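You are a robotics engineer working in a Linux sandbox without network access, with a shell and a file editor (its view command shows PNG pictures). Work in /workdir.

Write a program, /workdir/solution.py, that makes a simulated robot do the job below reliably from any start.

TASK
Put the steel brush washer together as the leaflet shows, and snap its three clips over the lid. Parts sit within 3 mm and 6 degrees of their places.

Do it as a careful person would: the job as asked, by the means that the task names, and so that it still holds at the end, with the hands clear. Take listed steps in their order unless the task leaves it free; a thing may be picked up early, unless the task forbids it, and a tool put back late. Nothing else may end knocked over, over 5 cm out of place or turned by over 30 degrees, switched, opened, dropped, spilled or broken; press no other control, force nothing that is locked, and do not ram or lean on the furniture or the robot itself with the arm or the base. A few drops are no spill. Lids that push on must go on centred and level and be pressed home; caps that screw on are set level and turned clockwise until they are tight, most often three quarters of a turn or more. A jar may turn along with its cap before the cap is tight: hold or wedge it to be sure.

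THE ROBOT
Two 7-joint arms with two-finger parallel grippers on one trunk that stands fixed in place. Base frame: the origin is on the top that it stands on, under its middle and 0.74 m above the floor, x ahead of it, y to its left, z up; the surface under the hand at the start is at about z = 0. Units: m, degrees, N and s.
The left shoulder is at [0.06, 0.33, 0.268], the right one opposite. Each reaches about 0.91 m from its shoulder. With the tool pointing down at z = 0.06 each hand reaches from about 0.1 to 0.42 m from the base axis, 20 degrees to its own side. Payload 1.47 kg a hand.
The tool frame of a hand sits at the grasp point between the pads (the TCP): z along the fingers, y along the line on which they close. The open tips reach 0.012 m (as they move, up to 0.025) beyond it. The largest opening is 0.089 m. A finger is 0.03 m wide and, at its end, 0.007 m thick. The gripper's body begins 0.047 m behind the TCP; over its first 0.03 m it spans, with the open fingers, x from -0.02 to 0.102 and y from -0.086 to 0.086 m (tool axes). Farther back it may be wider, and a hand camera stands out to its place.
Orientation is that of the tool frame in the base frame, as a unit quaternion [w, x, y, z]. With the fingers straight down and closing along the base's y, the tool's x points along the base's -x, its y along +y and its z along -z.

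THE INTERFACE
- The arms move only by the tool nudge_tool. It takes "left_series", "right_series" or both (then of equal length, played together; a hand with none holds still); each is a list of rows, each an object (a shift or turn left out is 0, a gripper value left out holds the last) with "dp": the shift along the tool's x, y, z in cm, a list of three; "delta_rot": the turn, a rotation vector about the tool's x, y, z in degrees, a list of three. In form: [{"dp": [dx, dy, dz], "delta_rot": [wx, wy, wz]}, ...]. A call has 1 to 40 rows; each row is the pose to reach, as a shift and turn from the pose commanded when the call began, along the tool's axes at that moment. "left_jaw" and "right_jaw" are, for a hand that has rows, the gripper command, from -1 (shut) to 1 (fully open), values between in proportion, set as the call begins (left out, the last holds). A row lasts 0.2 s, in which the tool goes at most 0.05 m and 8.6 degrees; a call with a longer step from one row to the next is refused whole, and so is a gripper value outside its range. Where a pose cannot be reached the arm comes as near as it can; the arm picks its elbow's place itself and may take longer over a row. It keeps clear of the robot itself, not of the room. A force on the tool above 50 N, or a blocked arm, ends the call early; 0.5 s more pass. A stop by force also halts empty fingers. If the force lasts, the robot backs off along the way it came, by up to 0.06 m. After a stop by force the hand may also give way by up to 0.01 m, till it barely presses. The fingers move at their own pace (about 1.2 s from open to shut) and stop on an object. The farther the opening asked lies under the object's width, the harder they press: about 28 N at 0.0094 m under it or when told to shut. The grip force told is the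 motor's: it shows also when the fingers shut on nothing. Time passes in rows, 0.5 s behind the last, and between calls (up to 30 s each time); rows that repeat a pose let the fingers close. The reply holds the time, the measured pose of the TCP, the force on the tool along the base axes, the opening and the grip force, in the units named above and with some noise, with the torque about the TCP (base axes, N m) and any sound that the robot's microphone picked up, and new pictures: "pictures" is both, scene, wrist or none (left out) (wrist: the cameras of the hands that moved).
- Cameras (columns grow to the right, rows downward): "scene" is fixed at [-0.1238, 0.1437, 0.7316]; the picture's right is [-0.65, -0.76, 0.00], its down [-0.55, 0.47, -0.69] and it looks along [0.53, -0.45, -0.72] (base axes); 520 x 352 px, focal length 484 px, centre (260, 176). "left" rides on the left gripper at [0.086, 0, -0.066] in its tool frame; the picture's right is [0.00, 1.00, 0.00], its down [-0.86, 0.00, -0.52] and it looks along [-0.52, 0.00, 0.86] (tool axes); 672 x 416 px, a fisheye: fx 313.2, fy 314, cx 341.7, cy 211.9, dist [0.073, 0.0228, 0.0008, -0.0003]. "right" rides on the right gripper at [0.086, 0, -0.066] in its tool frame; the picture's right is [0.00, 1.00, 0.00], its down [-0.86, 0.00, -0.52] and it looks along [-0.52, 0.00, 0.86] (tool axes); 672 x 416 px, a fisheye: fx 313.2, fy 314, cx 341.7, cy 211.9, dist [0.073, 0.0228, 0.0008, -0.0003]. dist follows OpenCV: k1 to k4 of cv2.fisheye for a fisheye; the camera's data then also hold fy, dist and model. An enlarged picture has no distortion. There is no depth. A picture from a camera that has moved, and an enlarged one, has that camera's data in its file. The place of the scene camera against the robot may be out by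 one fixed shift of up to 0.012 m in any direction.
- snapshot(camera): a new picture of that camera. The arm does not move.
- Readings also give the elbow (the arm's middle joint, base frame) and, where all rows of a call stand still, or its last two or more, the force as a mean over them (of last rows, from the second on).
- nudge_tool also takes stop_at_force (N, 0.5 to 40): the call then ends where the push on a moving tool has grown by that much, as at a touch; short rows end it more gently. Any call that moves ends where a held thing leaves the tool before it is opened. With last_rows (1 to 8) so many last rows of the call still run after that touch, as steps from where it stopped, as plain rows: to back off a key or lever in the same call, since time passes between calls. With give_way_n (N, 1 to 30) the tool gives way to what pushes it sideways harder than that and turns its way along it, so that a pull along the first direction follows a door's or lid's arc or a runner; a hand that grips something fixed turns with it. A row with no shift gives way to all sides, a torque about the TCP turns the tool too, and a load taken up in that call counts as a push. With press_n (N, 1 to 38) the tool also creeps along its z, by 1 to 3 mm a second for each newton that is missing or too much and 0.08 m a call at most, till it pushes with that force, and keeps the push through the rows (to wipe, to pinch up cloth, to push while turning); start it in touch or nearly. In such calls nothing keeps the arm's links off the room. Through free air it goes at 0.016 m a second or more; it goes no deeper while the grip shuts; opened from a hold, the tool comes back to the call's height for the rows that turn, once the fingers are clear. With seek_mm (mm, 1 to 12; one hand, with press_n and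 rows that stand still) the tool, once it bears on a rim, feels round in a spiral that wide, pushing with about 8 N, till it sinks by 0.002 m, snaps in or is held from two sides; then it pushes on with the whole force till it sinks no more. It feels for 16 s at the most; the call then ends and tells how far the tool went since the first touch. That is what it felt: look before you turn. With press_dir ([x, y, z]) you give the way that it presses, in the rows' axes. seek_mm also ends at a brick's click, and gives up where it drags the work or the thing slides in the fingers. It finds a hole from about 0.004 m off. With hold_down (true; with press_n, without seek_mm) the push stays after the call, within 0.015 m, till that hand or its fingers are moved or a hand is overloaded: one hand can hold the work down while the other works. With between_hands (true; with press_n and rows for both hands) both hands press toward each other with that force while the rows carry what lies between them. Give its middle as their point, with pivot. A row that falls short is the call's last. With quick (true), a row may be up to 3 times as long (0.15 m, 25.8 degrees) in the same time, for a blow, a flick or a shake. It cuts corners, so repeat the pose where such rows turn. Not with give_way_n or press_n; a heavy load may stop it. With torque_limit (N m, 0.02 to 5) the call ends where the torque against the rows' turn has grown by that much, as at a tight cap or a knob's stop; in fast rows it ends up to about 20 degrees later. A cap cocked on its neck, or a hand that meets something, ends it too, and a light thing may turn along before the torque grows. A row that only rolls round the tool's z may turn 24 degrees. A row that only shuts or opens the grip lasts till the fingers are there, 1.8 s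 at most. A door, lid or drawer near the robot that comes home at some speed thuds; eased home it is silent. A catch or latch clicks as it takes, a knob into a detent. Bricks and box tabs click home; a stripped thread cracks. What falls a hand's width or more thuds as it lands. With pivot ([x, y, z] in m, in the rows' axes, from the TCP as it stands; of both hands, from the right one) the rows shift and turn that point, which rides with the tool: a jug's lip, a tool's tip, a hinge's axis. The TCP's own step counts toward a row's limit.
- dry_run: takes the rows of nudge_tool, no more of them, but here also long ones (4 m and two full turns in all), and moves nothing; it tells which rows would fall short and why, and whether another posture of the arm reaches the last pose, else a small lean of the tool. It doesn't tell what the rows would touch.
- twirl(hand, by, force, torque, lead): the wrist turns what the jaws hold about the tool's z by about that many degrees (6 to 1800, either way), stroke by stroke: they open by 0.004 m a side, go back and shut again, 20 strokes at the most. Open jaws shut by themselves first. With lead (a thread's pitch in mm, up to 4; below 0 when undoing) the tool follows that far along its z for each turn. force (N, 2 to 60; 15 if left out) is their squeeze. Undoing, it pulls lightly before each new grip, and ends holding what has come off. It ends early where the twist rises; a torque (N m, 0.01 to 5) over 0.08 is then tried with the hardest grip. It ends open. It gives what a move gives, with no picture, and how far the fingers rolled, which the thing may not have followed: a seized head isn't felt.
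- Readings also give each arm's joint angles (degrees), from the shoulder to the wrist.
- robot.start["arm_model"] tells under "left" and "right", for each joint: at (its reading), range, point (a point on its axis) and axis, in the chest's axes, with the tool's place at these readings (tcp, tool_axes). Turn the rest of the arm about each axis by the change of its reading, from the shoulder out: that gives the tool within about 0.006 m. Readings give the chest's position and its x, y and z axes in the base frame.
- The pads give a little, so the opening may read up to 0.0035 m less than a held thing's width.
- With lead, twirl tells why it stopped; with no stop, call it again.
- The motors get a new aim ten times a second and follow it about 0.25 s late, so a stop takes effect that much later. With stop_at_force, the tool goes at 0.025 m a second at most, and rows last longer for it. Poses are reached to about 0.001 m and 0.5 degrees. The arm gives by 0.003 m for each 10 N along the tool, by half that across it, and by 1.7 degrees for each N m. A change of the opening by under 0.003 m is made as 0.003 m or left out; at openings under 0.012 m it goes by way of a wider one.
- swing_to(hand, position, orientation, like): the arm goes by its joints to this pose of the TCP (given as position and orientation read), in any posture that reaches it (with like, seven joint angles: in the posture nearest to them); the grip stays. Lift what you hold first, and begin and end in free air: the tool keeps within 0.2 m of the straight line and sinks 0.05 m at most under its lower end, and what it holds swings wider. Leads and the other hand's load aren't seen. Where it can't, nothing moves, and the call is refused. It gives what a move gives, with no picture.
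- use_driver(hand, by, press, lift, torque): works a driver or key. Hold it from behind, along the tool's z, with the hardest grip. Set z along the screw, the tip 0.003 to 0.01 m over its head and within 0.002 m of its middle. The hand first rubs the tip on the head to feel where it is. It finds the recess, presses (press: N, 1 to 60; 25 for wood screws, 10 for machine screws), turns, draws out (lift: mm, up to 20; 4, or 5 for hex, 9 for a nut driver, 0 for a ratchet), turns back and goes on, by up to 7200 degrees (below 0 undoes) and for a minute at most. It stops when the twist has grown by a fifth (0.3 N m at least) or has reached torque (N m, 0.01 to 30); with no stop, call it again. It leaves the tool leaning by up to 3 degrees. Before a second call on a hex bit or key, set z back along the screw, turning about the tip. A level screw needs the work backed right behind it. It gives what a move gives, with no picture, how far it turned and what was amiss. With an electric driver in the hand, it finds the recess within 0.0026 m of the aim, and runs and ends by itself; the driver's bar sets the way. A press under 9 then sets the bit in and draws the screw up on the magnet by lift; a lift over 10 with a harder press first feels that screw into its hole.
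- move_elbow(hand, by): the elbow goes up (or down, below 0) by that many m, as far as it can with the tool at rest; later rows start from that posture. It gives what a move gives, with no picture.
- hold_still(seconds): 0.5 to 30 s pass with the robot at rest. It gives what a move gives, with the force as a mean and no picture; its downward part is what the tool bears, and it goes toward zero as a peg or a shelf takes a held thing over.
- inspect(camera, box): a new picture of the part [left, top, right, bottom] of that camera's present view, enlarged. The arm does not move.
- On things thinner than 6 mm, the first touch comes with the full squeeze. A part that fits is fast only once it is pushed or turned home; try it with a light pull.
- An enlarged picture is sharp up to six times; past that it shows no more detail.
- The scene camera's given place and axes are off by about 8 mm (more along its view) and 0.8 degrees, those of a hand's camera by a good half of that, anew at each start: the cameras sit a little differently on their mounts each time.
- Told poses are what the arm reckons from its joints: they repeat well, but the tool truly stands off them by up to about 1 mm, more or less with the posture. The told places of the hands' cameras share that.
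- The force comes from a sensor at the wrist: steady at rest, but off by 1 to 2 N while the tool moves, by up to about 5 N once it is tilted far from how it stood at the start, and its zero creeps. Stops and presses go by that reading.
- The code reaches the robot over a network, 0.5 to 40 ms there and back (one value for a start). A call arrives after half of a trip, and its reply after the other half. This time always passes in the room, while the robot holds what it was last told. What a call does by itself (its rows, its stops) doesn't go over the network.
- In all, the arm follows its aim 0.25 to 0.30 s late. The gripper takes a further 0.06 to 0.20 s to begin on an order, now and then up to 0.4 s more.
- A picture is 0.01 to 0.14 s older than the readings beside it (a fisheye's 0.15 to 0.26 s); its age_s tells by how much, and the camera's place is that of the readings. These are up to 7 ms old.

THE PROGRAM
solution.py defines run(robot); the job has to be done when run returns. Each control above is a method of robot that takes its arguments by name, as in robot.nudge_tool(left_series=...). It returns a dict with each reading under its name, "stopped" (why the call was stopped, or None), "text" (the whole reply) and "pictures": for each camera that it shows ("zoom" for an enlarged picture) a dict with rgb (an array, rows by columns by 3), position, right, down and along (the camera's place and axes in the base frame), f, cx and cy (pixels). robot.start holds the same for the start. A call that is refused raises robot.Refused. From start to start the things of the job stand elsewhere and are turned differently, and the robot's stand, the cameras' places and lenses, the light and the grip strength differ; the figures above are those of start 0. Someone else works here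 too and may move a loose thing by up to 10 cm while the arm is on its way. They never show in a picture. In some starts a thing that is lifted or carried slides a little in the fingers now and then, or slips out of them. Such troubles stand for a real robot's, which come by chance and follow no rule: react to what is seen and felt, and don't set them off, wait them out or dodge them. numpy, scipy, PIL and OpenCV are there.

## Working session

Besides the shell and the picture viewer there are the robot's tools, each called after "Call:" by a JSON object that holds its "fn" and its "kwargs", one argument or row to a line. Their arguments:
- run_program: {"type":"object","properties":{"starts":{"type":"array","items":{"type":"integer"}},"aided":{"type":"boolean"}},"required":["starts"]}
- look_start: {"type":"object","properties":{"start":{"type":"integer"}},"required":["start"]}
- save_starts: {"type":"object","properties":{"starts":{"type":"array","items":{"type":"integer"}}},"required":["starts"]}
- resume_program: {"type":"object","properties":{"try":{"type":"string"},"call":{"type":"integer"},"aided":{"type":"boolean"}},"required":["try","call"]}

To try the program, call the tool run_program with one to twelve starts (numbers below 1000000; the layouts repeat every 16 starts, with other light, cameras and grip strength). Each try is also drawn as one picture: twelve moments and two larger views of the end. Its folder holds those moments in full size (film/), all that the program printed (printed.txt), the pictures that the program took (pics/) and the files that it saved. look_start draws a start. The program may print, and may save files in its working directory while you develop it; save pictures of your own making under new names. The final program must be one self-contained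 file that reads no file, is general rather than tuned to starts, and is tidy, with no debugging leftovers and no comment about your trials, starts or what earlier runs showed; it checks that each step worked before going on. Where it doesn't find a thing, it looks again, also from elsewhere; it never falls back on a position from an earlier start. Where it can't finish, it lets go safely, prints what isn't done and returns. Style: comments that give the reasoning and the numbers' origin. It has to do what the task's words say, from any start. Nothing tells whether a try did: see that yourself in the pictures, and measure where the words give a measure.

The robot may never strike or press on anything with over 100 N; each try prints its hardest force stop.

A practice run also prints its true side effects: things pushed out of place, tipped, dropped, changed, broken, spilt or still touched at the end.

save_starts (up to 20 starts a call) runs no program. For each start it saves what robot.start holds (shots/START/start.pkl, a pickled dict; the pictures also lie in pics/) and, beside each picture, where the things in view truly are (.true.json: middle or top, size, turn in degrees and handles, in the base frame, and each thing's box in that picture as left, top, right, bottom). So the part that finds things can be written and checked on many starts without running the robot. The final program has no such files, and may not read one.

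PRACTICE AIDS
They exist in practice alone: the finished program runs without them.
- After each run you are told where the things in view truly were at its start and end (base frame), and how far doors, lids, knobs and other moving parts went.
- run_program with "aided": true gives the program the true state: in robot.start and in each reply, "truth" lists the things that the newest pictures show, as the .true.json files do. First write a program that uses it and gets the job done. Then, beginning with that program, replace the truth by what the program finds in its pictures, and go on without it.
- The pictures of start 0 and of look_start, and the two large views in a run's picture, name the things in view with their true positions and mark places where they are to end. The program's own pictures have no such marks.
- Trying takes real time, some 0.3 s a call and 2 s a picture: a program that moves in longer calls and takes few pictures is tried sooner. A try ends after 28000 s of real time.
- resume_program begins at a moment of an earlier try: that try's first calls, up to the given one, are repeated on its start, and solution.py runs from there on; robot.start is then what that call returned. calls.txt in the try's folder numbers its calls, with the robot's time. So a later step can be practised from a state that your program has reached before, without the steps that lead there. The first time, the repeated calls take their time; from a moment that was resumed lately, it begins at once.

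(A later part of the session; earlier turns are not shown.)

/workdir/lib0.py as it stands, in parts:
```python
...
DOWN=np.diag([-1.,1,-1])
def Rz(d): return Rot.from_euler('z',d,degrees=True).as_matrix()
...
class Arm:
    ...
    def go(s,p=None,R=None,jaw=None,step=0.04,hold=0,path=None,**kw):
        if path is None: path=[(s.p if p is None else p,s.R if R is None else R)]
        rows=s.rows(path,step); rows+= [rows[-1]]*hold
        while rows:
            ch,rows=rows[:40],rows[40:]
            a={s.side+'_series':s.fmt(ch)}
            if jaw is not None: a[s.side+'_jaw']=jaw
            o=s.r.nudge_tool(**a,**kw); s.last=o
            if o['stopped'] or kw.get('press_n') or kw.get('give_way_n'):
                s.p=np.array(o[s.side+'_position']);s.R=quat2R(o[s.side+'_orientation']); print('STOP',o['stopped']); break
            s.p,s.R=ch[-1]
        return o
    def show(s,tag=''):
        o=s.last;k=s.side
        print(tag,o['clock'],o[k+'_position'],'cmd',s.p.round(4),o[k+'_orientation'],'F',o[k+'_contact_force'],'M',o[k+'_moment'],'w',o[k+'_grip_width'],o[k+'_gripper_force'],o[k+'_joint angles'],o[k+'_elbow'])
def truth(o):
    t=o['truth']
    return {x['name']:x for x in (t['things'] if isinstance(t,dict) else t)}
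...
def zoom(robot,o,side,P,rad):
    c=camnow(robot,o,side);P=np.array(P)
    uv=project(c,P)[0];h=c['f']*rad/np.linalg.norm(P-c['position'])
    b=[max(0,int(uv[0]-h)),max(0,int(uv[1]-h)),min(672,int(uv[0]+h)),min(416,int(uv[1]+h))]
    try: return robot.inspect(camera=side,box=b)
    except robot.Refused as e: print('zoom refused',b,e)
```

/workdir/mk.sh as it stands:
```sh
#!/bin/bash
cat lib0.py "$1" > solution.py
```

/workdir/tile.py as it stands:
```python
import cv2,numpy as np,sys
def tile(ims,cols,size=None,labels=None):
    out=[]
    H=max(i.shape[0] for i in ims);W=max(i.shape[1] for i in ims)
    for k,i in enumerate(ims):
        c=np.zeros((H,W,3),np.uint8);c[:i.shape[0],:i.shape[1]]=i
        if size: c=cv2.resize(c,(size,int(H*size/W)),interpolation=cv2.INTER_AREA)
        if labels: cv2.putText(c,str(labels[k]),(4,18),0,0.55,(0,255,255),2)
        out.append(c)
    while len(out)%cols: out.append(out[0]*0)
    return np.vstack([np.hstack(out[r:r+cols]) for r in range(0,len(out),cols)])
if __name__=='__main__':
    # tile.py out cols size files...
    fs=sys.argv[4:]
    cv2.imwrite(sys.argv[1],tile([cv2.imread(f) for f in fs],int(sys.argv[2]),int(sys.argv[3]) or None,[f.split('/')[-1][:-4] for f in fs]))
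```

Call:
{"fn": "run_program", "kwargs": {
  "starts": [0]
}}

```text
start 0: the program ran to its end; ended at 4 s after 29 calls; force stops 0; side effects: none; picture: runs/004_start0/film.png
truly, at the start (base frame, m): steel brush washer middle [0.353, -0.122, 0.033], turned 157.0 degrees; sieve basket middle [0.366, -0.306, 0.025], turned -175.0 degrees; blue scrubber middle [0.228, -0.121, 0.023], turned -69.0 degrees; orange sealing ring middle [0.208, -0.263, 0.018], turned -85.0 degrees; brush washer lid middle [0.175, -0.454, 0.015], turned 150.0 degrees; first toggle clip middle [0.374, -0.074, 0.033], turned to 115.0 degrees (shut 0.0, open 115.0); third toggle clip middle [0.385, -0.169, 0.033], turned to 115.0 degrees (shut 0.0, open 115.0); brush washer leaflet middle [0.553, -0.275, 0.133], turned -85.0 degrees; second toggle clip middle [0.298, -0.132, 0.033], turned to 115.0 degrees (shut 0.0, open 115.0); draining tray middle [0.252, -0.299, 0.007], turned -85.0 degrees; violet watercolour pan middle [0.257, 0.077, 0.012], turned -96.0 degrees; three well mixing dish middle [0.327, 0.147, 0.014], turned -90.0 degrees; black watercolour pan middle [0.257, 0.125, 0.012], turned -87.0 degrees; scarlet watercolour pan middle [0.193, 0.076, 0.012], turned -85.0 degrees; large pan tray middle [0.265, 0.147, 0.005], turned -90.0 degrees; maroon watercolour pan middle [0.257, 0.171, 0.012], turned -92.0 degrees
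truly, at the end (base frame, m): steel brush washer middle [0.353, -0.122, 0.033], turned 157.0 degrees; sieve basket middle [0.366, -0.306, 0.025], turned -175.0 degrees; blue scrubber middle [0.228, -0.121, 0.023], turned -69.0 degrees; orange sealing ring middle [0.208, -0.263, 0.018], turned -85.0 degrees; brush washer lid middle [0.175, -0.454, 0.015], turned 150.0 degrees; three well mixing dish middle [0.327, 0.147, 0.014], turned -90.0 degrees; forest watercolour pan middle [0.257, 0.215, 0.012], turned -97.0 degrees; maroon watercolour pan middle [0.257, 0.171, 0.012], turned -92.0 degrees; black watercolour pan middle [0.257, 0.125, 0.012], turned -87.0 degrees; large pan tray middle [0.265, 0.147, 0.005], turned -90.0 degrees; draining tray middle [0.252, -0.299, 0.007], turned -85.0 degrees; white watercolour pan middle [0.193, 0.216, 0.012], turned -86.0 degrees; cobalt watercolour pan middle [0.193, 0.17, 0.012], turned -93.0 degrees; violet watercolour pan middle [0.257, 0.077, 0.012], turned -96.0 degrees; sky watercolour pan middle [0.193, 0.122, 0.012], turned -96.0 degrees; scarlet watercolour pan middle [0.193, 0.076, 0.012], turned -85.0 degrees
truly, parts that move: first toggle clip turns from 0 (shut) to 115 (open) degrees: 115 at the start, 115 to 115 on the way, 115 at the end; third toggle clip turns from 0 (shut) to 115 (open) degrees: 115 at the start, 115 to 115 on the way, 115 at the end; second toggle clip turns from 0 (shut) to 115 (open) degrees: 115 at the start, 115 to 115 on the way, 115 at the end
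degrees; no clear posture reaches the last pose from here; it does with the tool turned by [-11.0, 11.0, 0.0] degrees about the base axes)
0.167 -0.297 270 right hand would fall short: row 3, 4, 5 (row 3: the arm would meet the robot's body; short by 0.149 m and 0.0 degrees; no clear posture reaches the last pose from here)
0.178 -0.432 0 right hand would fall short: row 5 (row 5: joint 4, 7 at its end (1 is at the shoulder); short by 0.066 m and 0.0 degrees; another posture of the arm reaches the last pose)
0.178 -0.432 90 right hand would fall short: row 5 (row 5: joint 2, 4 at its end (1 is at the shoulder); short by 0.04 m and 0.0 degrees; another posture of the arm reaches the last pose)
0.178 -0.432 180 right hand would fall short: row 5 (row 5: joint 2, 4 at its end (1 is at the shoulder); short by 0.04 m and 0.0 degrees; another posture of the arm reaches the last pose)
0.178 -0.432 270 right hand would fall short: row 3, 4, 5 (row 3: the arm would meet the robot's body; short by 0.132 m and 0.0 degrees; another posture of the arm reaches the last pose)
0.179 -0.26 0 right hand would fall short: row 3, 4, 5 (row 3: the arm would meet the robot's body; short by 0.079 m and 0.0 degrees; no clear posture reaches the last pose from here; it does with the tool turned by [-15.0, 0.0, 0.0] degrees about the base axes)
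0.179 -0.26 90 right hand would fall short: row 3, 5 (row 3: the arm would meet the robot's body; short by 0.017 m and 0.0 degrees; no clear posture reaches the last pose from here; it does with the tool turned by [-11.0, -11.0, 0.0] degrees about the base axes)
0.179 -0.26 180 right hand would fall short: row 5 (row 5: joint 2, 4 at its end (1 is at the shoulder); short by 0.066 m and 0.0 degrees; another posture of the arm reaches the last pose)
0.179 -0.26 270 right hand would fall short: row 3, 4, 5 (row 3: the arm would meet the robot's body; short by 0.156 m and 0.0 degrees; no clear posture reaches the last pose from here; it does with the tool turned by [0.0, 15.0, 0.0] degrees about the base axes)
0.256 -0.275 0 right hand would fall short: row 5 (row 5: the arm would meet the robot's body; short by 0.053 m and 0.0 degrees; another posture of the arm reaches the last pose)
0.256 -0.275 90 every row is in reach
0.256 -0.275 180 every row is in reach
0.256 -0.275 270 right hand would fall short: row 3, 4, 5 (row 3: the arm would meet the robot's body; short by 0.118 m and 0.0 degrees; another posture of the arm reaches the last pose)
```

```bash
cd /workdir; cat runs/004_start0/printed.txt | cut -c1-420
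```

```text
dict_keys(['stopped', 'text', 'right hand would fall short', 'pictures'])
0.127 -0.493 0 right hand would fall short: row 5 (row 5: the arm would meet the robot's body; short by 0.014 m and 0.0 degrees; another posture of the arm reaches the last pose)
0.127 -0.493 90 every row is in reach
0.127 -0.493 180 every row is in reach
0.127 -0.493 270 right hand would fall short: row 3, 4, 5 (row 3: the arm would meet the robot's body; short by 0.173 m and 0.0 degrees; another posture of the arm reaches the last pose)
0.175 -0.454 0 right hand would fall short: row 5 (row 5: joint 4, 7 at its end (1 is at the shoulder); short by 0.029 m and 0.0 degrees; another posture of the arm reaches the last pose)
0.175 -0.454 90 right hand would fall short: row 5 (row 5: joint 2, 4 at its end (1 is at the shoulder); short by 0.013 m and 0.0 degrees; another posture of the arm reaches the last pose)
0.175 -0.454 180 right hand would fall short: row 5 (row 5: joint 2, 4 at its end (1 is at the shoulder); short by 0.013 m and 0.0 degrees; another posture of the arm reaches the last pose)
0.175 -0.454 270 right hand would fall short: row 3, 4, 5 (row 3: the arm would meet the robot's body; short by 0.127 m and 0.0 degrees; another posture of the arm reaches the last pose)
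0.147 -0.489 0 right hand would fall short: row 5 (row 5: the arm would meet the robot's body; short by 0.015 m and 0.0 degrees; another posture of the arm reaches the last pose)
0.147 -0.489 90 every row is in reach
0.147 -0.489 180 every row is in reach
0.147 -0.489 270 right hand would fall short: row 3, 4, 5 (row 3: the arm would meet the robot's body; short by 0.151 m and 0.0 degrees; another posture of the arm reaches the last pose)
0.167 -0.297 0 right hand would fall short: row 3, 4, 5 (row 3: the arm would meet the robot's body; short by 0.076 m and 0.0 degrees; no clear posture reaches the last pose from here; it does with the tool turned by [-21.0, 21.0, 0.0] degrees about the base axes)
0.167 -0.297 90 right hand would fall short: row 3, 4, 5 (row 3: the arm would meet the robot's body; short by 0.068 m and 0.0 degrees; no clear posture reaches the last pose from here)
0.167 -0.297 180 right hand would fall short: row 3, 4, 5 (row 3: the arm would meet the robot's body; short by 0.016 m and 0.0 degrees; no clear posture reaches the last pose from here; it does with the tool turned by [-11.0, 11.0, 0.0] degrees about the base axes)
0.167 -0.297 270 right hand would fall short: row 3, 4, 5 (row 3: the arm would meet the robot's body; short by 0.149 m and 0.0 degrees; no clear posture reaches the last pose from here)
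0.178 -0.432 0 right hand would fall short: row 5 (row 5: joint 4, 7 at its end (1 is at the shoulder); short by 0.066 m and 0.0 degrees; another posture of the arm reaches the last pose)
0.178 -0.432 90 right hand would fall short: row 5 (row 5: joint 2, 4 at its end (1 is at the shoulder); short by 0.04 m and 0.0 degrees; another posture of the arm reaches the last pose)
0.178 -0.432 180 right hand would fall short: row 5 (row 5: joint 2, 4 at its end (1 is at the shoulder); short by 0.04 m and 0.0 degrees; another posture of the arm reaches the last pose)
0.178 -0.432 270 right hand would fall short: row 3, 4, 5 (row 3: the arm would meet the robot's body; short by 0.132 m and 0.0 degrees; another posture of the arm reaches the last pose)
0.179 -0.26 0 right hand would fall short: row 3, 4, 5 (row 3: the arm would meet the robot's body; short by 0.079 m and 0.0 degrees; no clear posture reaches the last pose from here; it does with the tool turned by [-15.0, 0.0, 0.0] degrees about the base axes)
0.179 -0.26 90 right hand would fall short: row 3, 5 (row 3: the arm would meet the robot's body; short by 0.017 m and 0.0 degrees; no clear posture reaches the last pose from here; it does with the tool turned by [-11.0, -11.0, 0.0] degrees about the base axes)
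0.179 -0.26 180 right hand would fall short: row 5 (row 5: joint 2, 4 at its end (1 is at the shoulder); short by 0.066 m and 0.0 degrees; another posture of the arm reaches the last pose)
0.179 -0.26 270 right hand would fall short: row 3, 4, 5 (row 3: the arm would meet the robot's body; short by 0.156 m and 0.0 degrees; no clear posture reaches the last pose from here; it does with the tool turned by [0.0, 15.0, 0.0] degrees about the base axes)
0.256 -0.275 0 right hand would fall short: row 5 (row 5: the arm would meet the robot's body; short by 0.053 m and 0.0 degrees; another posture of the arm reaches the last pose)
0.256 -0.275 90 every row is in reach
0.256 -0.275 180 every row is in reach
0.256 -0.275 270 right hand would fall short: row 3, 4, 5 (row 3: the arm would meet the robot's body; short by 0.118 m and 0.0 degrees; another posture of the arm reaches the last pose)
```

```bash
cd /workdir; cat >> lib0.py <<'E'
def tip(w): return np.sqrt(.055**2-(w/2-.0089)**2)-.030
def jaw(w): return float(np.clip(w/.0888*2-1,-1,1))
def tr(o,*names):
    t=truth(o)
    for n in t:
        if any(k in n for k in names): print('   ',n,t[n]['centre'],t[n].get('size',''),t[n].get('yaw',''),t[n].get('tilt',''),t[n].get('foot_top_z',''),t[n].get('now',''))
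def snd(o):
    for k in o:
        if 'sound' in k or 'hear' in k: print('   SOUND',k,o[k])
E
cat > e4.py <<'E'
def run(robot):
    L=Arm(robot,'left');A=Arm(robot,'right')
    o=L.go([0.33,0.2,0.33])
    pot=np.array([0.2923,-0.0587]);R=Rz(45)@DOWN
    b=np.array([0.409,-0.327])
    A.go([*b,0.15],R,jaw=jaw(.008));A.show()
    o=A.go([*b,0.035+.025],R,step=.01,stop_at_force=8,pictures='wrist');A.show()
    o=A.go(jaw=jaw(.030),hold=6,pictures='wrist');A.show('open');tr(o,'basket')
    o=A.go([*b,0.14],R,pictures='wrist');A.show('lift');tr(o,'basket')
    o=A.go([*pot,0.14],R,pictures='both');A.show('over');tr(o,'basket','steel')
    o=A.go([*pot,0.06],R,stop_at_force=6,pictures='both');A.show('in');tr(o,'basket','steel');print(o['text'])
    o=A.go(jaw=jaw(.008),hold=6,pictures='wrist');A.show('rel');tr(o,'basket')
    o=A.go([*pot,0.14],R,pictures='wrist');A.show('up');tr(o,'basket')
    b=np.array([0.301,-0.386])
    A.go([*b,0.14],R,jaw=jaw(.04))
    o=A.go([*b,0.031+.025],R,step=.01,stop_at_force=8,pictures='wrist');A.show()
    o=A.go(jaw=jaw(.003),hold=6,pictures='wrist');A.show('grip');tr(o,'scrub')
    o=A.go([*b,0.14],R,pictures='wrist');A.show('lift');tr(o,'scrub')
    o=A.go([*pot,0.14],R,pictures='both');A.show('over');tr(o,'scrub')
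    o=A.go([*pot,0.055],R,stop_at_force=6,pictures='both');A.show('in');tr(o,'scrub','basket','steel');snd(o)
    o=A.go(jaw=jaw(.019),hold=6,pictures='wrist');A.show('rel');tr(o,'scrub')
    o=A.go([*pot,0.14],R,pictures='wrist');A.show('up');tr(o,'scrub','basket')
    b=np.array([0.182,-0.202]);R=Rz(150)@DOWN
    A.go([*pot,0.14],R);A.show()
    A.go([*b,0.14],R,jaw=jaw(.012));A.show()
    o=A.go([*b,0.0148+.025],R,step=.01,stop_at_force=8,pictures='wrist');A.show()
    o=A.go(jaw=jaw(.027),hold=6,pictures='wrist');A.show('open');tr(o,'ring')
    o=A.go(jaw=jaw(.031),hold=6,pictures='wrist');A.show('open');tr(o,'ring')
    o=A.go([*b,0.11],R,pictures='wrist');A.show('lift');tr(o,'ring')
    zoom(robot,o,'right',[*b,0.085],0.04)
E
./mk.sh e4.py
```

```text
(no output)
```

Call:
{"fn": "run_program", "kwargs": {
  "starts": [2],
  "aided": true
}}

```text
start 2: the program ran to its end; ended at 56 s after 24 calls; force stops 0; side effects: none; picture: runs/005_start2/film.png
truly, at the start (base frame, m): steel brush washer middle [0.295, -0.057, 0.033], turned 134.0 degrees; sieve basket middle [0.409, -0.327, 0.025], turned 80.0 degrees; blue scrubber middle [0.301, -0.386, 0.023], turned -131.0 degrees; orange sealing ring middle [0.182, -0.202, 0.018], turned -79.0 degrees; brush washer lid middle [0.395, -0.183, 0.015], turned -161.0 degrees; first toggle clip middle [0.332, -0.021, 0.033], turned to 115.0 degrees (shut 0.0, open 115.0); third toggle clip middle [0.305, -0.112, 0.033], turned to 115.0 degrees (shut 0.0, open 115.0); second toggle clip middle [0.24, -0.043, 0.033], turned to 115.0 degrees (shut 0.0, open 115.0); draining tray middle [0.229, -0.233, 0.007], turned -79.0 degrees; brush washer leaflet middle [0.626, -0.266, 0.133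], turned -89.0 degrees; violet watercolour pan middle [0.307, 0.127, 0.012], turned -96.0 degrees; three well mixing dish middle [0.377, 0.197, 0.014], turned -90.0 degrees; black watercolour pan middle [0.307, 0.176, 0.012], turned -87.0 degrees; scarlet watercolour pan middle [0.243, 0.127, 0.012], turned -85.0 degrees; large pan tray middle [0.315, 0.197, 0.005], turned -90.0 degrees; sky watercolour pan middle [0.243, 0.173, 0.012], turned -96.0 degrees
truly, at the end (base frame, m): steel brush washer middle [0.294, -0.057, 0.033], turned 133.0 degrees; sieve basket middle [0.17, -0.078, 0.026], turned -18.0 degrees; blue scrubber middle [0.174, -0.108, 0.015], turned 130.0 degrees; orange sealing ring middle [0.182, -0.202, 0.018], turned -79.0 degrees; brush washer lid middle [0.395, -0.183, 0.015], turned -161.0 degrees; draining tray middle [0.229, -0.233, 0.007], turned -79.0 degrees; third toggle clip middle [0.304, -0.113, 0.033], turned to 115.0 degrees (shut 0.0, open 115.0); second toggle clip middle [0.239, -0.043, 0.033], turned to 114.9 degrees (shut 0.0, open 115.0); first toggle clip middle [0.332, -0.022, 0.033], turned to 115.0 degrees (shut 0.0, open 115.0); maroon watercolour pan middle [0.307, 0.221, 0.012], turned -92.0 degrees; black watercolour pan middle [0.307, 0.176, 0.012], turned -87.0 degrees; three well mixing dish middle [0.377, 0.197, 0.014], turned -90.0 degrees; forest watercolour pan middle [0.307, 0.265, 0.012], turned -97.0 degrees; violet watercolour pan middle [0.307, 0.127, 0.012], turned -96.0 degrees; large pan tray middle [0.315, 0.197, 0.005], turned -90.0 degrees; cobalt watercolour pan middle [0.243, 0.22, 0.012], turned -93.0 degrees
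truly, parts that move: first toggle clip turns from 0 (shut) to 115 (open) degrees: 115 at the start, 115 to 115 on the way, 115 at the end; third toggle clip turns from 0 (shut) to 115 (open) degrees: 115 at the start, 115 to 115 on the way, 115 at the end; second toggle clip turns from 0 (shut) to 115 (open) degrees: 115 at the start, 114.9 to 115 on the way, 114.9 at the end
292 -0.059  0.066] [-0.001, -0.382, 0.924, 0.0] F [0.0, 0.0, 0.1] M [0.02, -0.01, 0.01] w 0.0184 0.1 [-35.0, -40.3, 87.4, 147.2, 55.7, 51.4, 144.1] [-0.0641, -0.1791, 0.493]
    blue scrubber [0.291, -0.059, 0.033] [0.045, 0.045, 0.045] -131.0 0 [0.01, 0.055] 
up 42.6 [0.2926, -0.0592, 0.1401] cmd [ 0.2923 -0.0587  0.14  ] [-0.001, -0.382, 0.924, -0.001] F [0.1, -0.3, -0.9] M [0.04, 0.01, 0.01] w 0.0184 0.1 [-25.4, -44.2, 70.2, 144.0, 46.8, 63.8, 147.9] [-0.0921, -0.203, 0.491]
    sieve basket [0.293, -0.059, 0.105] [0.052, 0.052, 0.05] 79.0 0 [0.08, 0.13] 
    blue scrubber [0.292, -0.059, 0.106] [0.045, 0.045, 0.045] -131.0 0 [0.084, 0.129] 
 46.0 [0.2928, -0.0585, 0.1398] cmd [ 0.2923 -0.0587  0.14  ] [0.001, 0.967, -0.255, -0.001] F [-0.1, 0.0, -0.7] M [0.0, -0.02, 0.0] w 0.0184 0.0 [-8.1, -25.1, 56.6, 146.2, 26.9, 51.7, 57.9] [-0.0309, -0.273, 0.5459]
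 47.6 [0.1822, -0.2027, 0.1398] cmd [ 0.182 -0.202  0.14 ] [-0.003, 0.966, -0.257, -0.001] F [-0.2, -0.3, -0.1] M [0.04, -0.02, 0.0] w 0.0116 0.0 [16.9, -73.9, 31.0, 175.3, 30.8, 77.9, 49.1] [-0.205, -0.382, 0.3929]
STOP stopped in row 1 (right hand): the arm was blocked (forearm on something outside); the commanded pose is now the measured one
 50.6 [0.1857, -0.2052, 0.1414] cmd [ 0.1857 -0.2052  0.1414] [0.003, 0.964, -0.265, 0.004] F [0.0, -0.2, -0.1] M [0.04, 0.0, 0.0] w 0.0116 0.1 [15.0, -74.0, 32.3, 174.7, 31.1, 78.3, 48.8] [-0.2081, -0.373, 0.3909]
open 53.0 [0.1857, -0.2052, 0.1414] cmd [ 0.1857 -0.2052  0.1414] [0.003, 0.964, -0.265, 0.004] F [0.1, -0.2, -0.1] M [0.04, 0.02, 0.0] w 0.0275 0.0 [15.0, -74.0, 32.3, 174.7, 31.1, 78.3, 48.8] [-0.2069, -0.3731, 0.3919]
    orange sealing ring [0.182, -0.202, 0.018] [0.06, 0.06, 0.007] -79.0 0 [0.014, 0.021] 
open 54.9 [0.1857, -0.2052, 0.1413] cmd [ 0.1857 -0.2052  0.1414] [0.003, 0.964, -0.265, 0.004] F [-0.1, -0.2, 0.0] M [0.04, -0.01, 0.0] w 0.0316 0.0 [15.0, -74.0, 32.3, 174.7, 31.1, 78.3, 48.8] [-0.2069, -0.3731, 0.3919]
    orange sealing ring [0.182, -0.202, 0.018] [0.06, 0.06, 0.007] -79.0 0 [0.014, 0.021] 
STOP stopped in row 1 (right hand): the arm was blocked (forearm on something outside); the commanded pose is now the measured one
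lift 55.9 [0.187, -0.206, 0.1418] cmd [ 0.187  -0.206   0.1418] [0.002, 0.963, -0.269, 0.004] F [-0.1, -0.1, -0.1] M [0.01, -0.01, 0.0] w 0.0316 0.1 [17.7, -72.3, 29.1, 175.0, 28.0, 76.5, 51.5] [-0.1998, -0.3861, 0.4011]
    orange sealing ring [0.182, -0.202, 0.018] [0.06, 0.06, 0.007] -79.0 0 [0.014, 0.021]
```

```bash
cd /workdir; grep -v "^left_\|^chest\|^right_" runs/005_start2/printed.txt | cut -c1-200; ls runs/005_start2/pics/*.png | tr '\n' ' ' | sed 's/runs.005_start2.pics.//g'
```

```text
 4.8 [0.409, -0.3265, 0.1494] cmd [ 0.409 -0.327  0.15 ] [-0.001, -0.383, 0.924, 0.0] F [0.0, 0.0, -0.1] M [-0.01, 0.0, -0.01] w 0.0073 0.0 [-53.5, -27.7, 52.7, 146.9, 27.1, 54.0, 114.1] [0.0291, -0.2
 9.0 [0.4082, -0.3271, 0.0604] cmd [ 0.409 -0.327  0.06 ] [0.0, -0.382, 0.924, -0.001] F [-0.1, 0.0, 0.0] M [0.0, -0.01, 0.01] w 0.0073 0.0 [-66.6, -10.2, 69.8, 153.1, 18.3, 31.7, 122.3] [0.092, -0.27
open 11.4 [0.4082, -0.3271, 0.0602] cmd [ 0.409 -0.327  0.06 ] [0.0, -0.382, 0.924, -0.001] F [0.0, 0.0, -0.4] M [0.0, 0.0, 0.0] w 0.03 0.1 [-66.6, -10.2, 69.8, 153.1, 18.2, 31.6, 122.3] [0.092, -0.27
    sieve basket [0.408, -0.326, 0.025] [0.052, 0.052, 0.05] 79.0 0 [0.0, 0.05] 
lift 12.6 [0.4089, -0.3268, 0.1401] cmd [ 0.409 -0.327  0.14 ] [0.001, -0.382, 0.924, -0.001] F [0.0, -0.1, -0.6] M [0.01, -0.01, 0.0] w 0.03 0.0 [-54.0, -26.8, 53.9, 148.0, 27.5, 51.7, 114.0] [0.0331
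    sieve basket [0.408, -0.327, 0.105] [0.052, 0.052, 0.05] 79.0 0 [0.08, 0.13] 
over 14.9 [0.292, -0.0583, 0.1402] cmd [ 0.2923 -0.0587  0.14  ] [0.001, -0.383, 0.924, -0.001] F [0.0, -0.1, -0.5] M [0.01, 0.0, 0.0] w 0.03 0.0 [-26.0, -46.0, 70.6, 143.9, 48.3, 65.0, 146.8] [-0.097
    steel brush washer [0.295, -0.057, 0.033] [0.08, 0.074, 0.066] 134.0 0 [0.0, 0.066] 
    sieve basket [0.291, -0.059, 0.105] [0.052, 0.052, 0.05] 79.0 0 [0.08, 0.13] 
STOP stopped in row 3 (right hand): the force on the tool changed by as much as was asked; the commanded pose now lies on the row's line, as far along as the tool got
in 18.8 [0.2923, -0.0582, 0.0653] cmd [ 0.2923 -0.0582  0.0653] [0.001, -0.382, 0.924, 0.0] F [-0.1, 0.1, -0.7] M [-0.01, -0.01, 0.0] w 0.03 0.0 [-35.1, -41.3, 87.6, 147.1, 56.8, 51.8, 143.4] [-0.0661
    steel brush washer [0.295, -0.057, 0.033] [0.08, 0.074, 0.066] 134.0 0 [0.0, 0.066] 
    sieve basket [0.292, -0.059, 0.033] [0.052, 0.052, 0.05] 79.0 0 [0.008, 0.058] 
clock: 18.8
right joints allow a turn about the tool's z of: [40.0, -350.0]
stopped in row 3 (right hand): the force on the tool changed by as much as was asked; the commanded pose now lies on the row's line, as far along as the tool got
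rel 21.4 [0.2924, -0.0583, 0.0651] cmd [ 0.2923 -0.0582  0.0653] [0.001, -0.382, 0.924, 0.0] F [0.1, 0.0, -0.2] M [0.0, 0.01, 0.0] w 0.0081 0.1 [-35.1, -41.3, 87.6, 147.2, 56.9, 51.8, 143.4] [-0.0661,
    sieve basket [0.292, -0.059, 0.031] [0.052, 0.052, 0.05] 79.0 0 [0.006, 0.056] 
up 22.6 [0.292, -0.0593, 0.1405] cmd [ 0.2923 -0.0587  0.14  ] [0.0, -0.382, 0.924, -0.001] F [-0.1, -0.1, -0.3] M [-0.01, 0.0, 0.0] w 0.0081 0.1 [-25.5, -45.0, 70.2, 144.0, 47.4, 64.3, 147.4] [-0.094
    sieve basket [0.292, -0.059, 0.031] [0.052, 0.052, 0.05] 79.0 0 [0.006, 0.056] 
 28.9 [0.3008, -0.3859, 0.0564] cmd [ 0.301 -0.386  0.056] [-0.001, -0.382, 0.924, -0.001] F [0.0, 0.0, 0.0] M [0.0, 0.0, 0.0] w 0.04 0.0 [-41.8, -27.9, 37.3, 171.8, 29.5, 34.6, 102.4] [0.0069, -0.239
grip 31.5 [0.3008, -0.3859, 0.0564] cmd [ 0.301 -0.386  0.056] [-0.001, -0.382, 0.924, -0.001] F [0.0, -0.1, -0.1] M [0.01, 0.0, 0.01] w 0.0127 26.1 [-41.8, -27.8, 37.3, 171.8, 29.4, 34.6, 102.4] [0.0
    blue scrubber [0.3, -0.385, 0.023] [0.045, 0.045, 0.045] -131.0 0 [0.0, 0.045] 
lift 32.7 [0.3009, -0.3859, 0.1405] cmd [ 0.301 -0.386  0.14 ] [-0.001, -0.381, 0.925, -0.001] F [-0.1, -0.1, -0.5] M [0.02, -0.01, -0.01] w 0.0127 25.6 [-40.9, -45.7, 29.5, 165.5, 24.2, 58.6, 102.7] 
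    blue scrubber [0.301, -0.385, 0.107] [0.045, 0.045, 0.045] -131.0 0 [0.084, 0.129] 
over 35.1 [0.2924, -0.0585, 0.1409] cmd [ 0.2923 -0.0587  0.14  ] [-0.002, -0.381, 0.925, -0.001] F [0.0, -0.3, -0.1] M [0.05, 0.0, 0.0] w 0.0127 26.2 [-25.6, -44.4, 70.3, 143.7, 47.0, 64.2, 147.8] [-
    blue scrubber [0.292, -0.058, 0.107] [0.045, 0.045, 0.045] -131.0 0 [0.084, 0.129] 
STOP stopped in row 3 (right hand): the force on the tool changed by as much as was asked; the commanded pose now lies on the row's line, as far along as the tool got
in 39.0 [0.292, -0.059, 0.066] cmd [ 0.292 -0.059  0.066] [-0.001, -0.382, 0.924, -0.001] F [-0.4, 0.0, 1.0] M [0.0, -0.01, 0.01] w 0.0127 25.6 [-35.0, -40.3, 87.4, 147.2, 55.7, 51.4, 144.2] [-0.0641,
    steel brush washer [0.295, -0.057, 0.033] [0.08, 0.074, 0.066] 134.0 0 [0.0, 0.066] 
    sieve basket [0.292, -0.059, 0.031] [0.052, 0.052, 0.05] 79.0 0 [0.006, 0.056] 
    blue scrubber [0.292, -0.059, 0.033] [0.045, 0.045, 0.045] -131.0 0 [0.01, 0.055] 
rel 41.6 [0.292, -0.059, 0.066] cmd [ 0.292 -0.059  0.066] [-0.001, -0.382, 0.924, 0.0] F [0.0, 0.0, 0.1] M [0.02, -0.01, 0.01] w 0.0184 0.1 [-35.0, -40.3, 87.4, 147.2, 55.7, 51.4, 144.1] [-0.0641, -0
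    blue scrubber [0.291, -0.059, 0.033] [0.045, 0.045, 0.045] -131.0 0 [0.01, 0.055] 
up 42.6 [0.2926, -0.0592, 0.1401] cmd [ 0.2923 -0.0587  0.14  ] [-0.001, -0.382, 0.924, -0.001] F [0.1, -0.3, -0.9] M [0.04, 0.01, 0.01] w 0.0184 0.1 [-25.4, -44.2, 70.2, 144.0, 46.8, 63.8, 147.9] [-0
    sieve basket [0.293, -0.059, 0.105] [0.052, 0.052, 0.05] 79.0 0 [0.08, 0.13] 
    blue scrubber [0.292, -0.059, 0.106] [0.045, 0.045, 0.045] -131.0 0 [0.084, 0.129] 
 46.0 [0.2928, -0.0585, 0.1398] cmd [ 0.2923 -0.0587  0.14  ] [0.001, 0.967, -0.255, -0.001] F [-0.1, 0.0, -0.7] M [0.0, -0.02, 0.0] w 0.0184 0.0 [-8.1, -25.1, 56.6, 146.2, 26.9, 51.7, 57.9] [-0.0309,
 47.6 [0.1822, -0.2027, 0.1398] cmd [ 0.182 -0.202  0.14 ] [-0.003, 0.966, -0.257, -0.001] F [-0.2, -0.3, -0.1] M [0.04, -0.02, 0.0] w 0.0116 0.0 [16.9, -73.9, 31.0, 175.3, 30.8, 77.9, 49.1] [-0.205, 
STOP stopped in row 1 (right hand): the arm was blocked (forearm on something outside); the commanded pose is now the measured one
 50.6 [0.1857, -0.2052, 0.1414] cmd [ 0.1857 -0.2052  0.1414] [0.003, 0.964, -0.265, 0.004] F [0.0, -0.2, -0.1] M [0.04, 0.0, 0.0] w 0.0116 0.1 [15.0, -74.0, 32.3, 174.7, 31.1, 78.3, 48.8] [-0.2081, -
open 53.0 [0.1857, -0.2052, 0.1414] cmd [ 0.1857 -0.2052  0.1414] [0.003, 0.964, -0.265, 0.004] F [0.1, -0.2, -0.1] M [0.04, 0.02, 0.0] w 0.0275 0.0 [15.0, -74.0, 32.3, 174.7, 31.1, 78.3, 48.8] [-0.20
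    orange sealing ring [0.182, -0.202, 0.018] [0.06, 0.06, 0.007] -79.0 0 [0.014, 0.021] 
open 54.9 [0.1857, -0.2052, 0.1413] cmd [ 0.1857 -0.2052  0.1414] [0.003, 0.964, -0.265, 0.004] F [-0.1, -0.2, 0.0] M [0.04, -0.01, 0.0] w 0.0316 0.0 [15.0, -74.0, 32.3, 174.7, 31.1, 78.3, 48.8] [-0.2
    orange sealing ring [0.182, -0.202, 0.018] [0.06, 0.06, 0.007] -79.0 0 [0.014, 0.021] 
STOP stopped in row 1 (right hand): the arm was blocked (forearm on something outside); the commanded pose is now the measured one
lift 55.9 [0.187, -0.206, 0.1418] cmd [ 0.187  -0.206   0.1418] [0.002, 0.963, -0.269, 0.004] F [-0.1, -0.1, -0.1] M [0.01, -0.01, 0.0] w 0.0316 0.1 [17.7, -72.3, 29.1, 175.0, 28.0, 76.5, 51.5] [-0.19
    orange sealing ring [0.182, -0.202, 0.018] [0.06, 0.06, 0.007] -79.0 0 [0.014, 0.021] 
000_left.png 000_right.png 000_scene.png 003_right.png 005_right.png 006_right.png 007_right.png 007_scene.png 008_right.png 008_scene.png 009_right.png 010_right.png 013_right.png 014_right.png 016_right.png 017_right.png 017_scene.png 018_right.png 018_scene.png 019_right.png 020_right.png 024_right.png 025_right.png 027_right.png 028_right.png 029_zoom.png 
```

```bash
cd /workdir; P=runs/005_start2/pics; python3 tile.py pics/a.png 3 0 $P/003_right.png $P/005_right.png $P/007_right.png $P/008_right.png $P/019_right.png $P/020_right.png; ls runs/005_start2/film; python3 -c "
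import cv2
m=cv2.imread('runs/005_start2/film.png');cv2.imwrite('pics/b.png',m[400:])"
```

```text
00_0s.png
01_9s.png
02_15s.png
03_19s.png
04_25s.png
05_32s.png
06_32s.png
07_35s.png
08_39s.png
09_46s.png
10_53s.png
11_56s.png
```

View /workdir/pics/a.png

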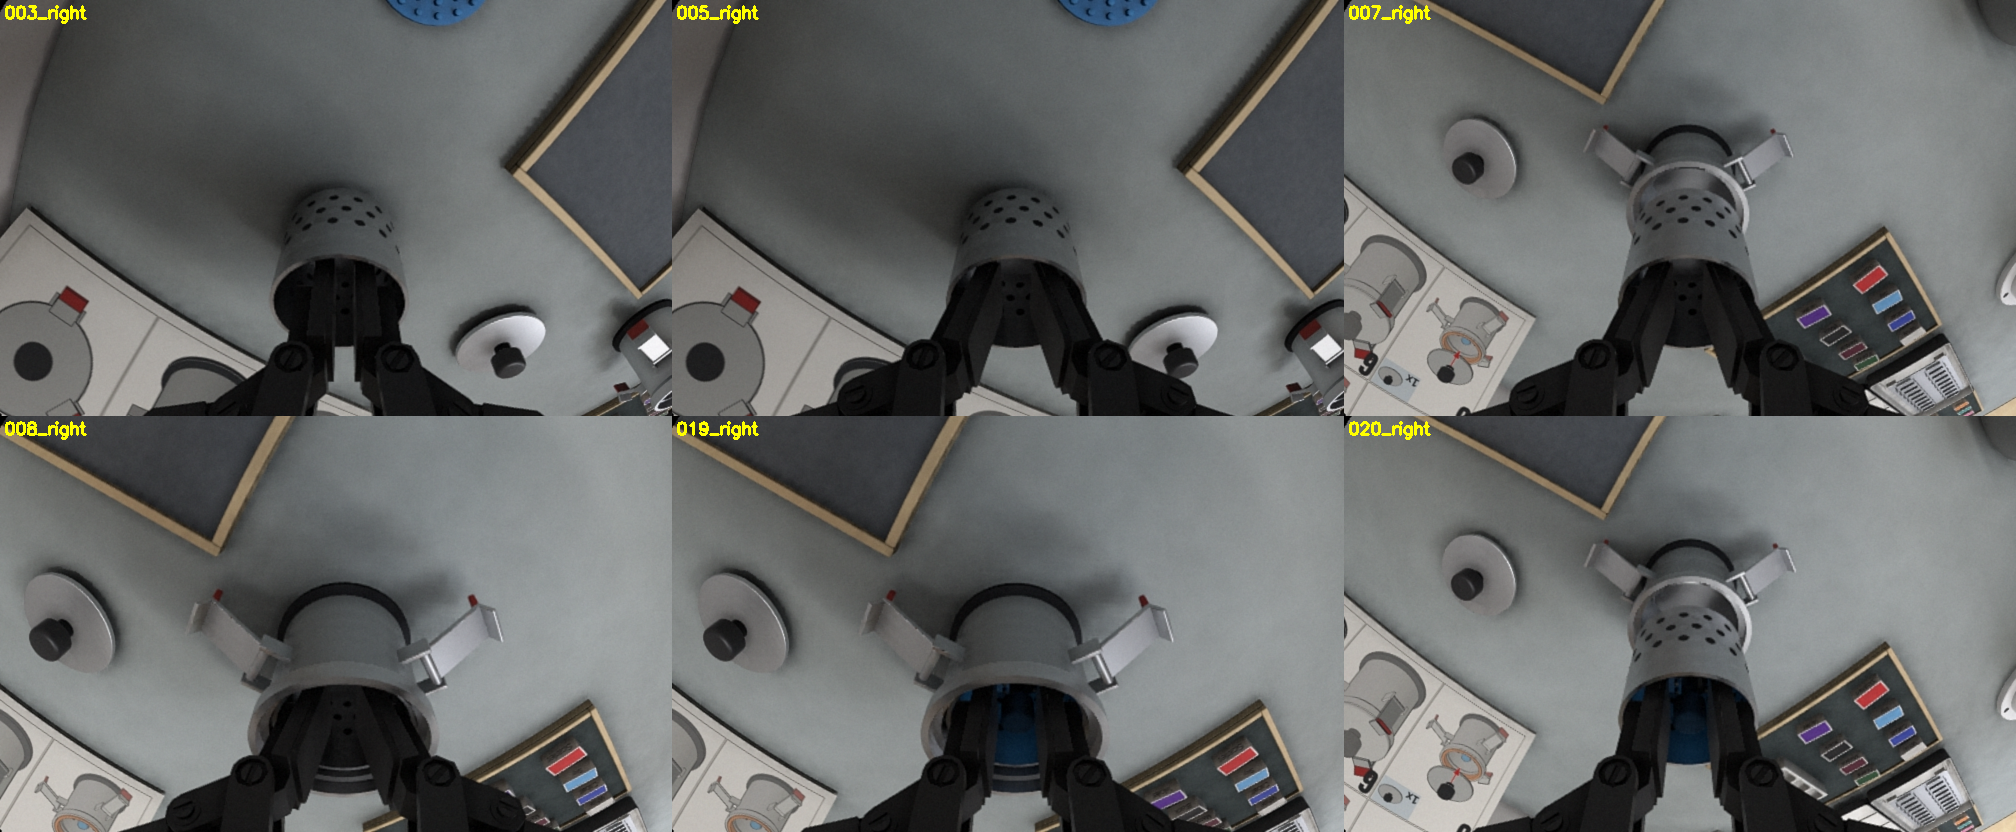

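View /workdir/pics/b.png

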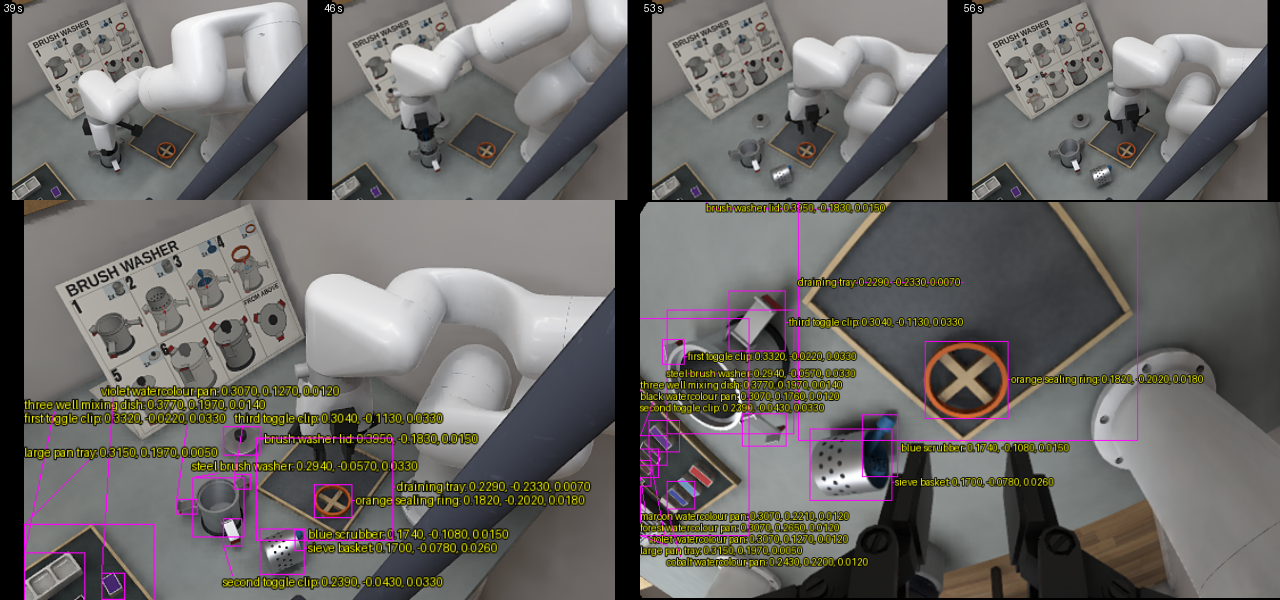

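```bash
cd /workdir
python3 - <<'E'
s=open('/workdir/lib0.py').read()
i=s.index("    def show(s,tag='')");j=s.index("def truth(o)")
s=s[:i]+'''    def show(s,tag=''):
        o=s.last;k=s.side
        print(tag,o['clock'],o[k+'_position'],'F',o[k+'_contact_force'],'w',o[k+'_grip_width'],o[k+'_gripper_force'],[int(a) for a in o[k+'_joint angles']]);snd(o)
'''+s[j:]
s=s.replace("print('STOP',o['stopped'])","print('STOP',str(o['stopped'])[:110])")
s=s.replace("t[n]['centre'],t[n].get('size',''),","t[n]['centre'],")
s=s.replace("""    for k in o:
        if 'sound' in k or 'hear' in k: print('   SOUND',k,o[k])""","""    for l in o['text'].split('\\n'):
        if not l.startswith(('left','right','chest','clock','stopped')): print('   TXT',l[:200])""")
open('/workdir/lib0.py','w').write(s)
E
cat > e5.py <<'E'
def run(robot):
    L=Arm(robot,'left');A=Arm(robot,'right')
    o=L.go([0.33,0.2,0.33])
    pot=np.array([0.2923,-0.0587]);R=Rz(45)@DOWN
    b=np.array([0.409,-0.327])
    A.go([*b,0.15],R,jaw=jaw(.008))
    o=A.go([*b,0.035+.025],R)
    o=A.go(jaw=jaw(.030),hold=6)
    o=A.go([*b,0.14],R)
    o=A.go([*pot,0.14],R)
    o=A.go([*pot,0.06],R,stop_at_force=6,pictures='wrist');A.show('in');tr(o,'basket','steel')
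    o=A.go(jaw=jaw(.008),hold=6)
    o=A.go([*pot,0.14],R,pictures='wrist');A.show('up');tr(o,'basket')
    b=np.array([0.301,-0.386])
    A.go([*b,0.14],R,jaw=jaw(.04))
    o=A.go([*b,0.037+.025],R)
    o=A.go(jaw=jaw(.003),hold=6)
    o=A.go([*b,0.14],R)
    o=A.go([*pot,0.14],R)
    o=A.go([*pot,0.055],R,stop_at_force=6,pictures='wrist');A.show('in');tr(o,'scrub','basket','steel')
    o=A.go(jaw=jaw(.019),hold=6,pictures='wrist');A.show('rel');tr(o,'scrub')
    o=A.go(A.p+[0,0,.01],R,pictures='wrist');A.show('up');tr(o,'scrub','basket')
    o=A.go(jaw=jaw(.008),hold=6)
    o=A.go([*pot,0.14],R,pictures='wrist');A.show('up');tr(o,'scrub','basket')
    A.go([0.37,-0.36,0.3],DOWN)
    A=L
    b=np.array([0.182,-0.202]);R=Rz(90)@DOWN
    A.go([0.3,0,0.2],R,jaw=jaw(.012));A.show()
    A.go([*b,0.14],R);A.show()
    o=A.go([*b,0.0148+.025],R,stop_at_force=8,pictures='wrist');A.show()
    zoom(robot,o,'left',[*b,0.02],0.04)
    for w in (.020,.026,.032):
        o=A.go(jaw=jaw(w),hold=6,pictures='wrist');A.show('open');tr(o,'ring')
        zoom(robot,o,'left',[*b,0.02],0.04)
    o=A.go([*b,0.11],R,pictures='wrist');A.show('lift');tr(o,'ring')
    zoom(robot,o,'left',[*b,0.085],0.04)
    o=A.go([*pot,0.11],R)
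    o=A.go([*pot,0.095],R,pictures='wrist');A.show('over');tr(o,'ring')
    zoom(robot,o,'left',[*pot,0.07],0.045)
    o=A.go([*pot,0.08],R,stop_at_force=6,pictures='wrist');A.show('in');tr(o,'ring')
    zoom(robot,o,'left',[*pot,0.07],0.045)
    o=A.go(jaw=jaw(.012),hold=6)
    o=A.go([*pot,0.13],R,pictures='wrist');A.show('up');tr(o,'ring','bask','scrub')
    zoom(robot,o,'left',[*pot,0.07],0.045)
E
./mk.sh e5.py
cat > last.sh <<'E'
#!/bin/bash
d=$(ls -d runs/* | tail -1); echo $d; cut -c1-${1:-220} $d/printed.txt; ls $d/pics/*.png | xargs -n1 basename | tr '\n' ' '
E
chmod +x last.sh
```

```text
(no output)
```

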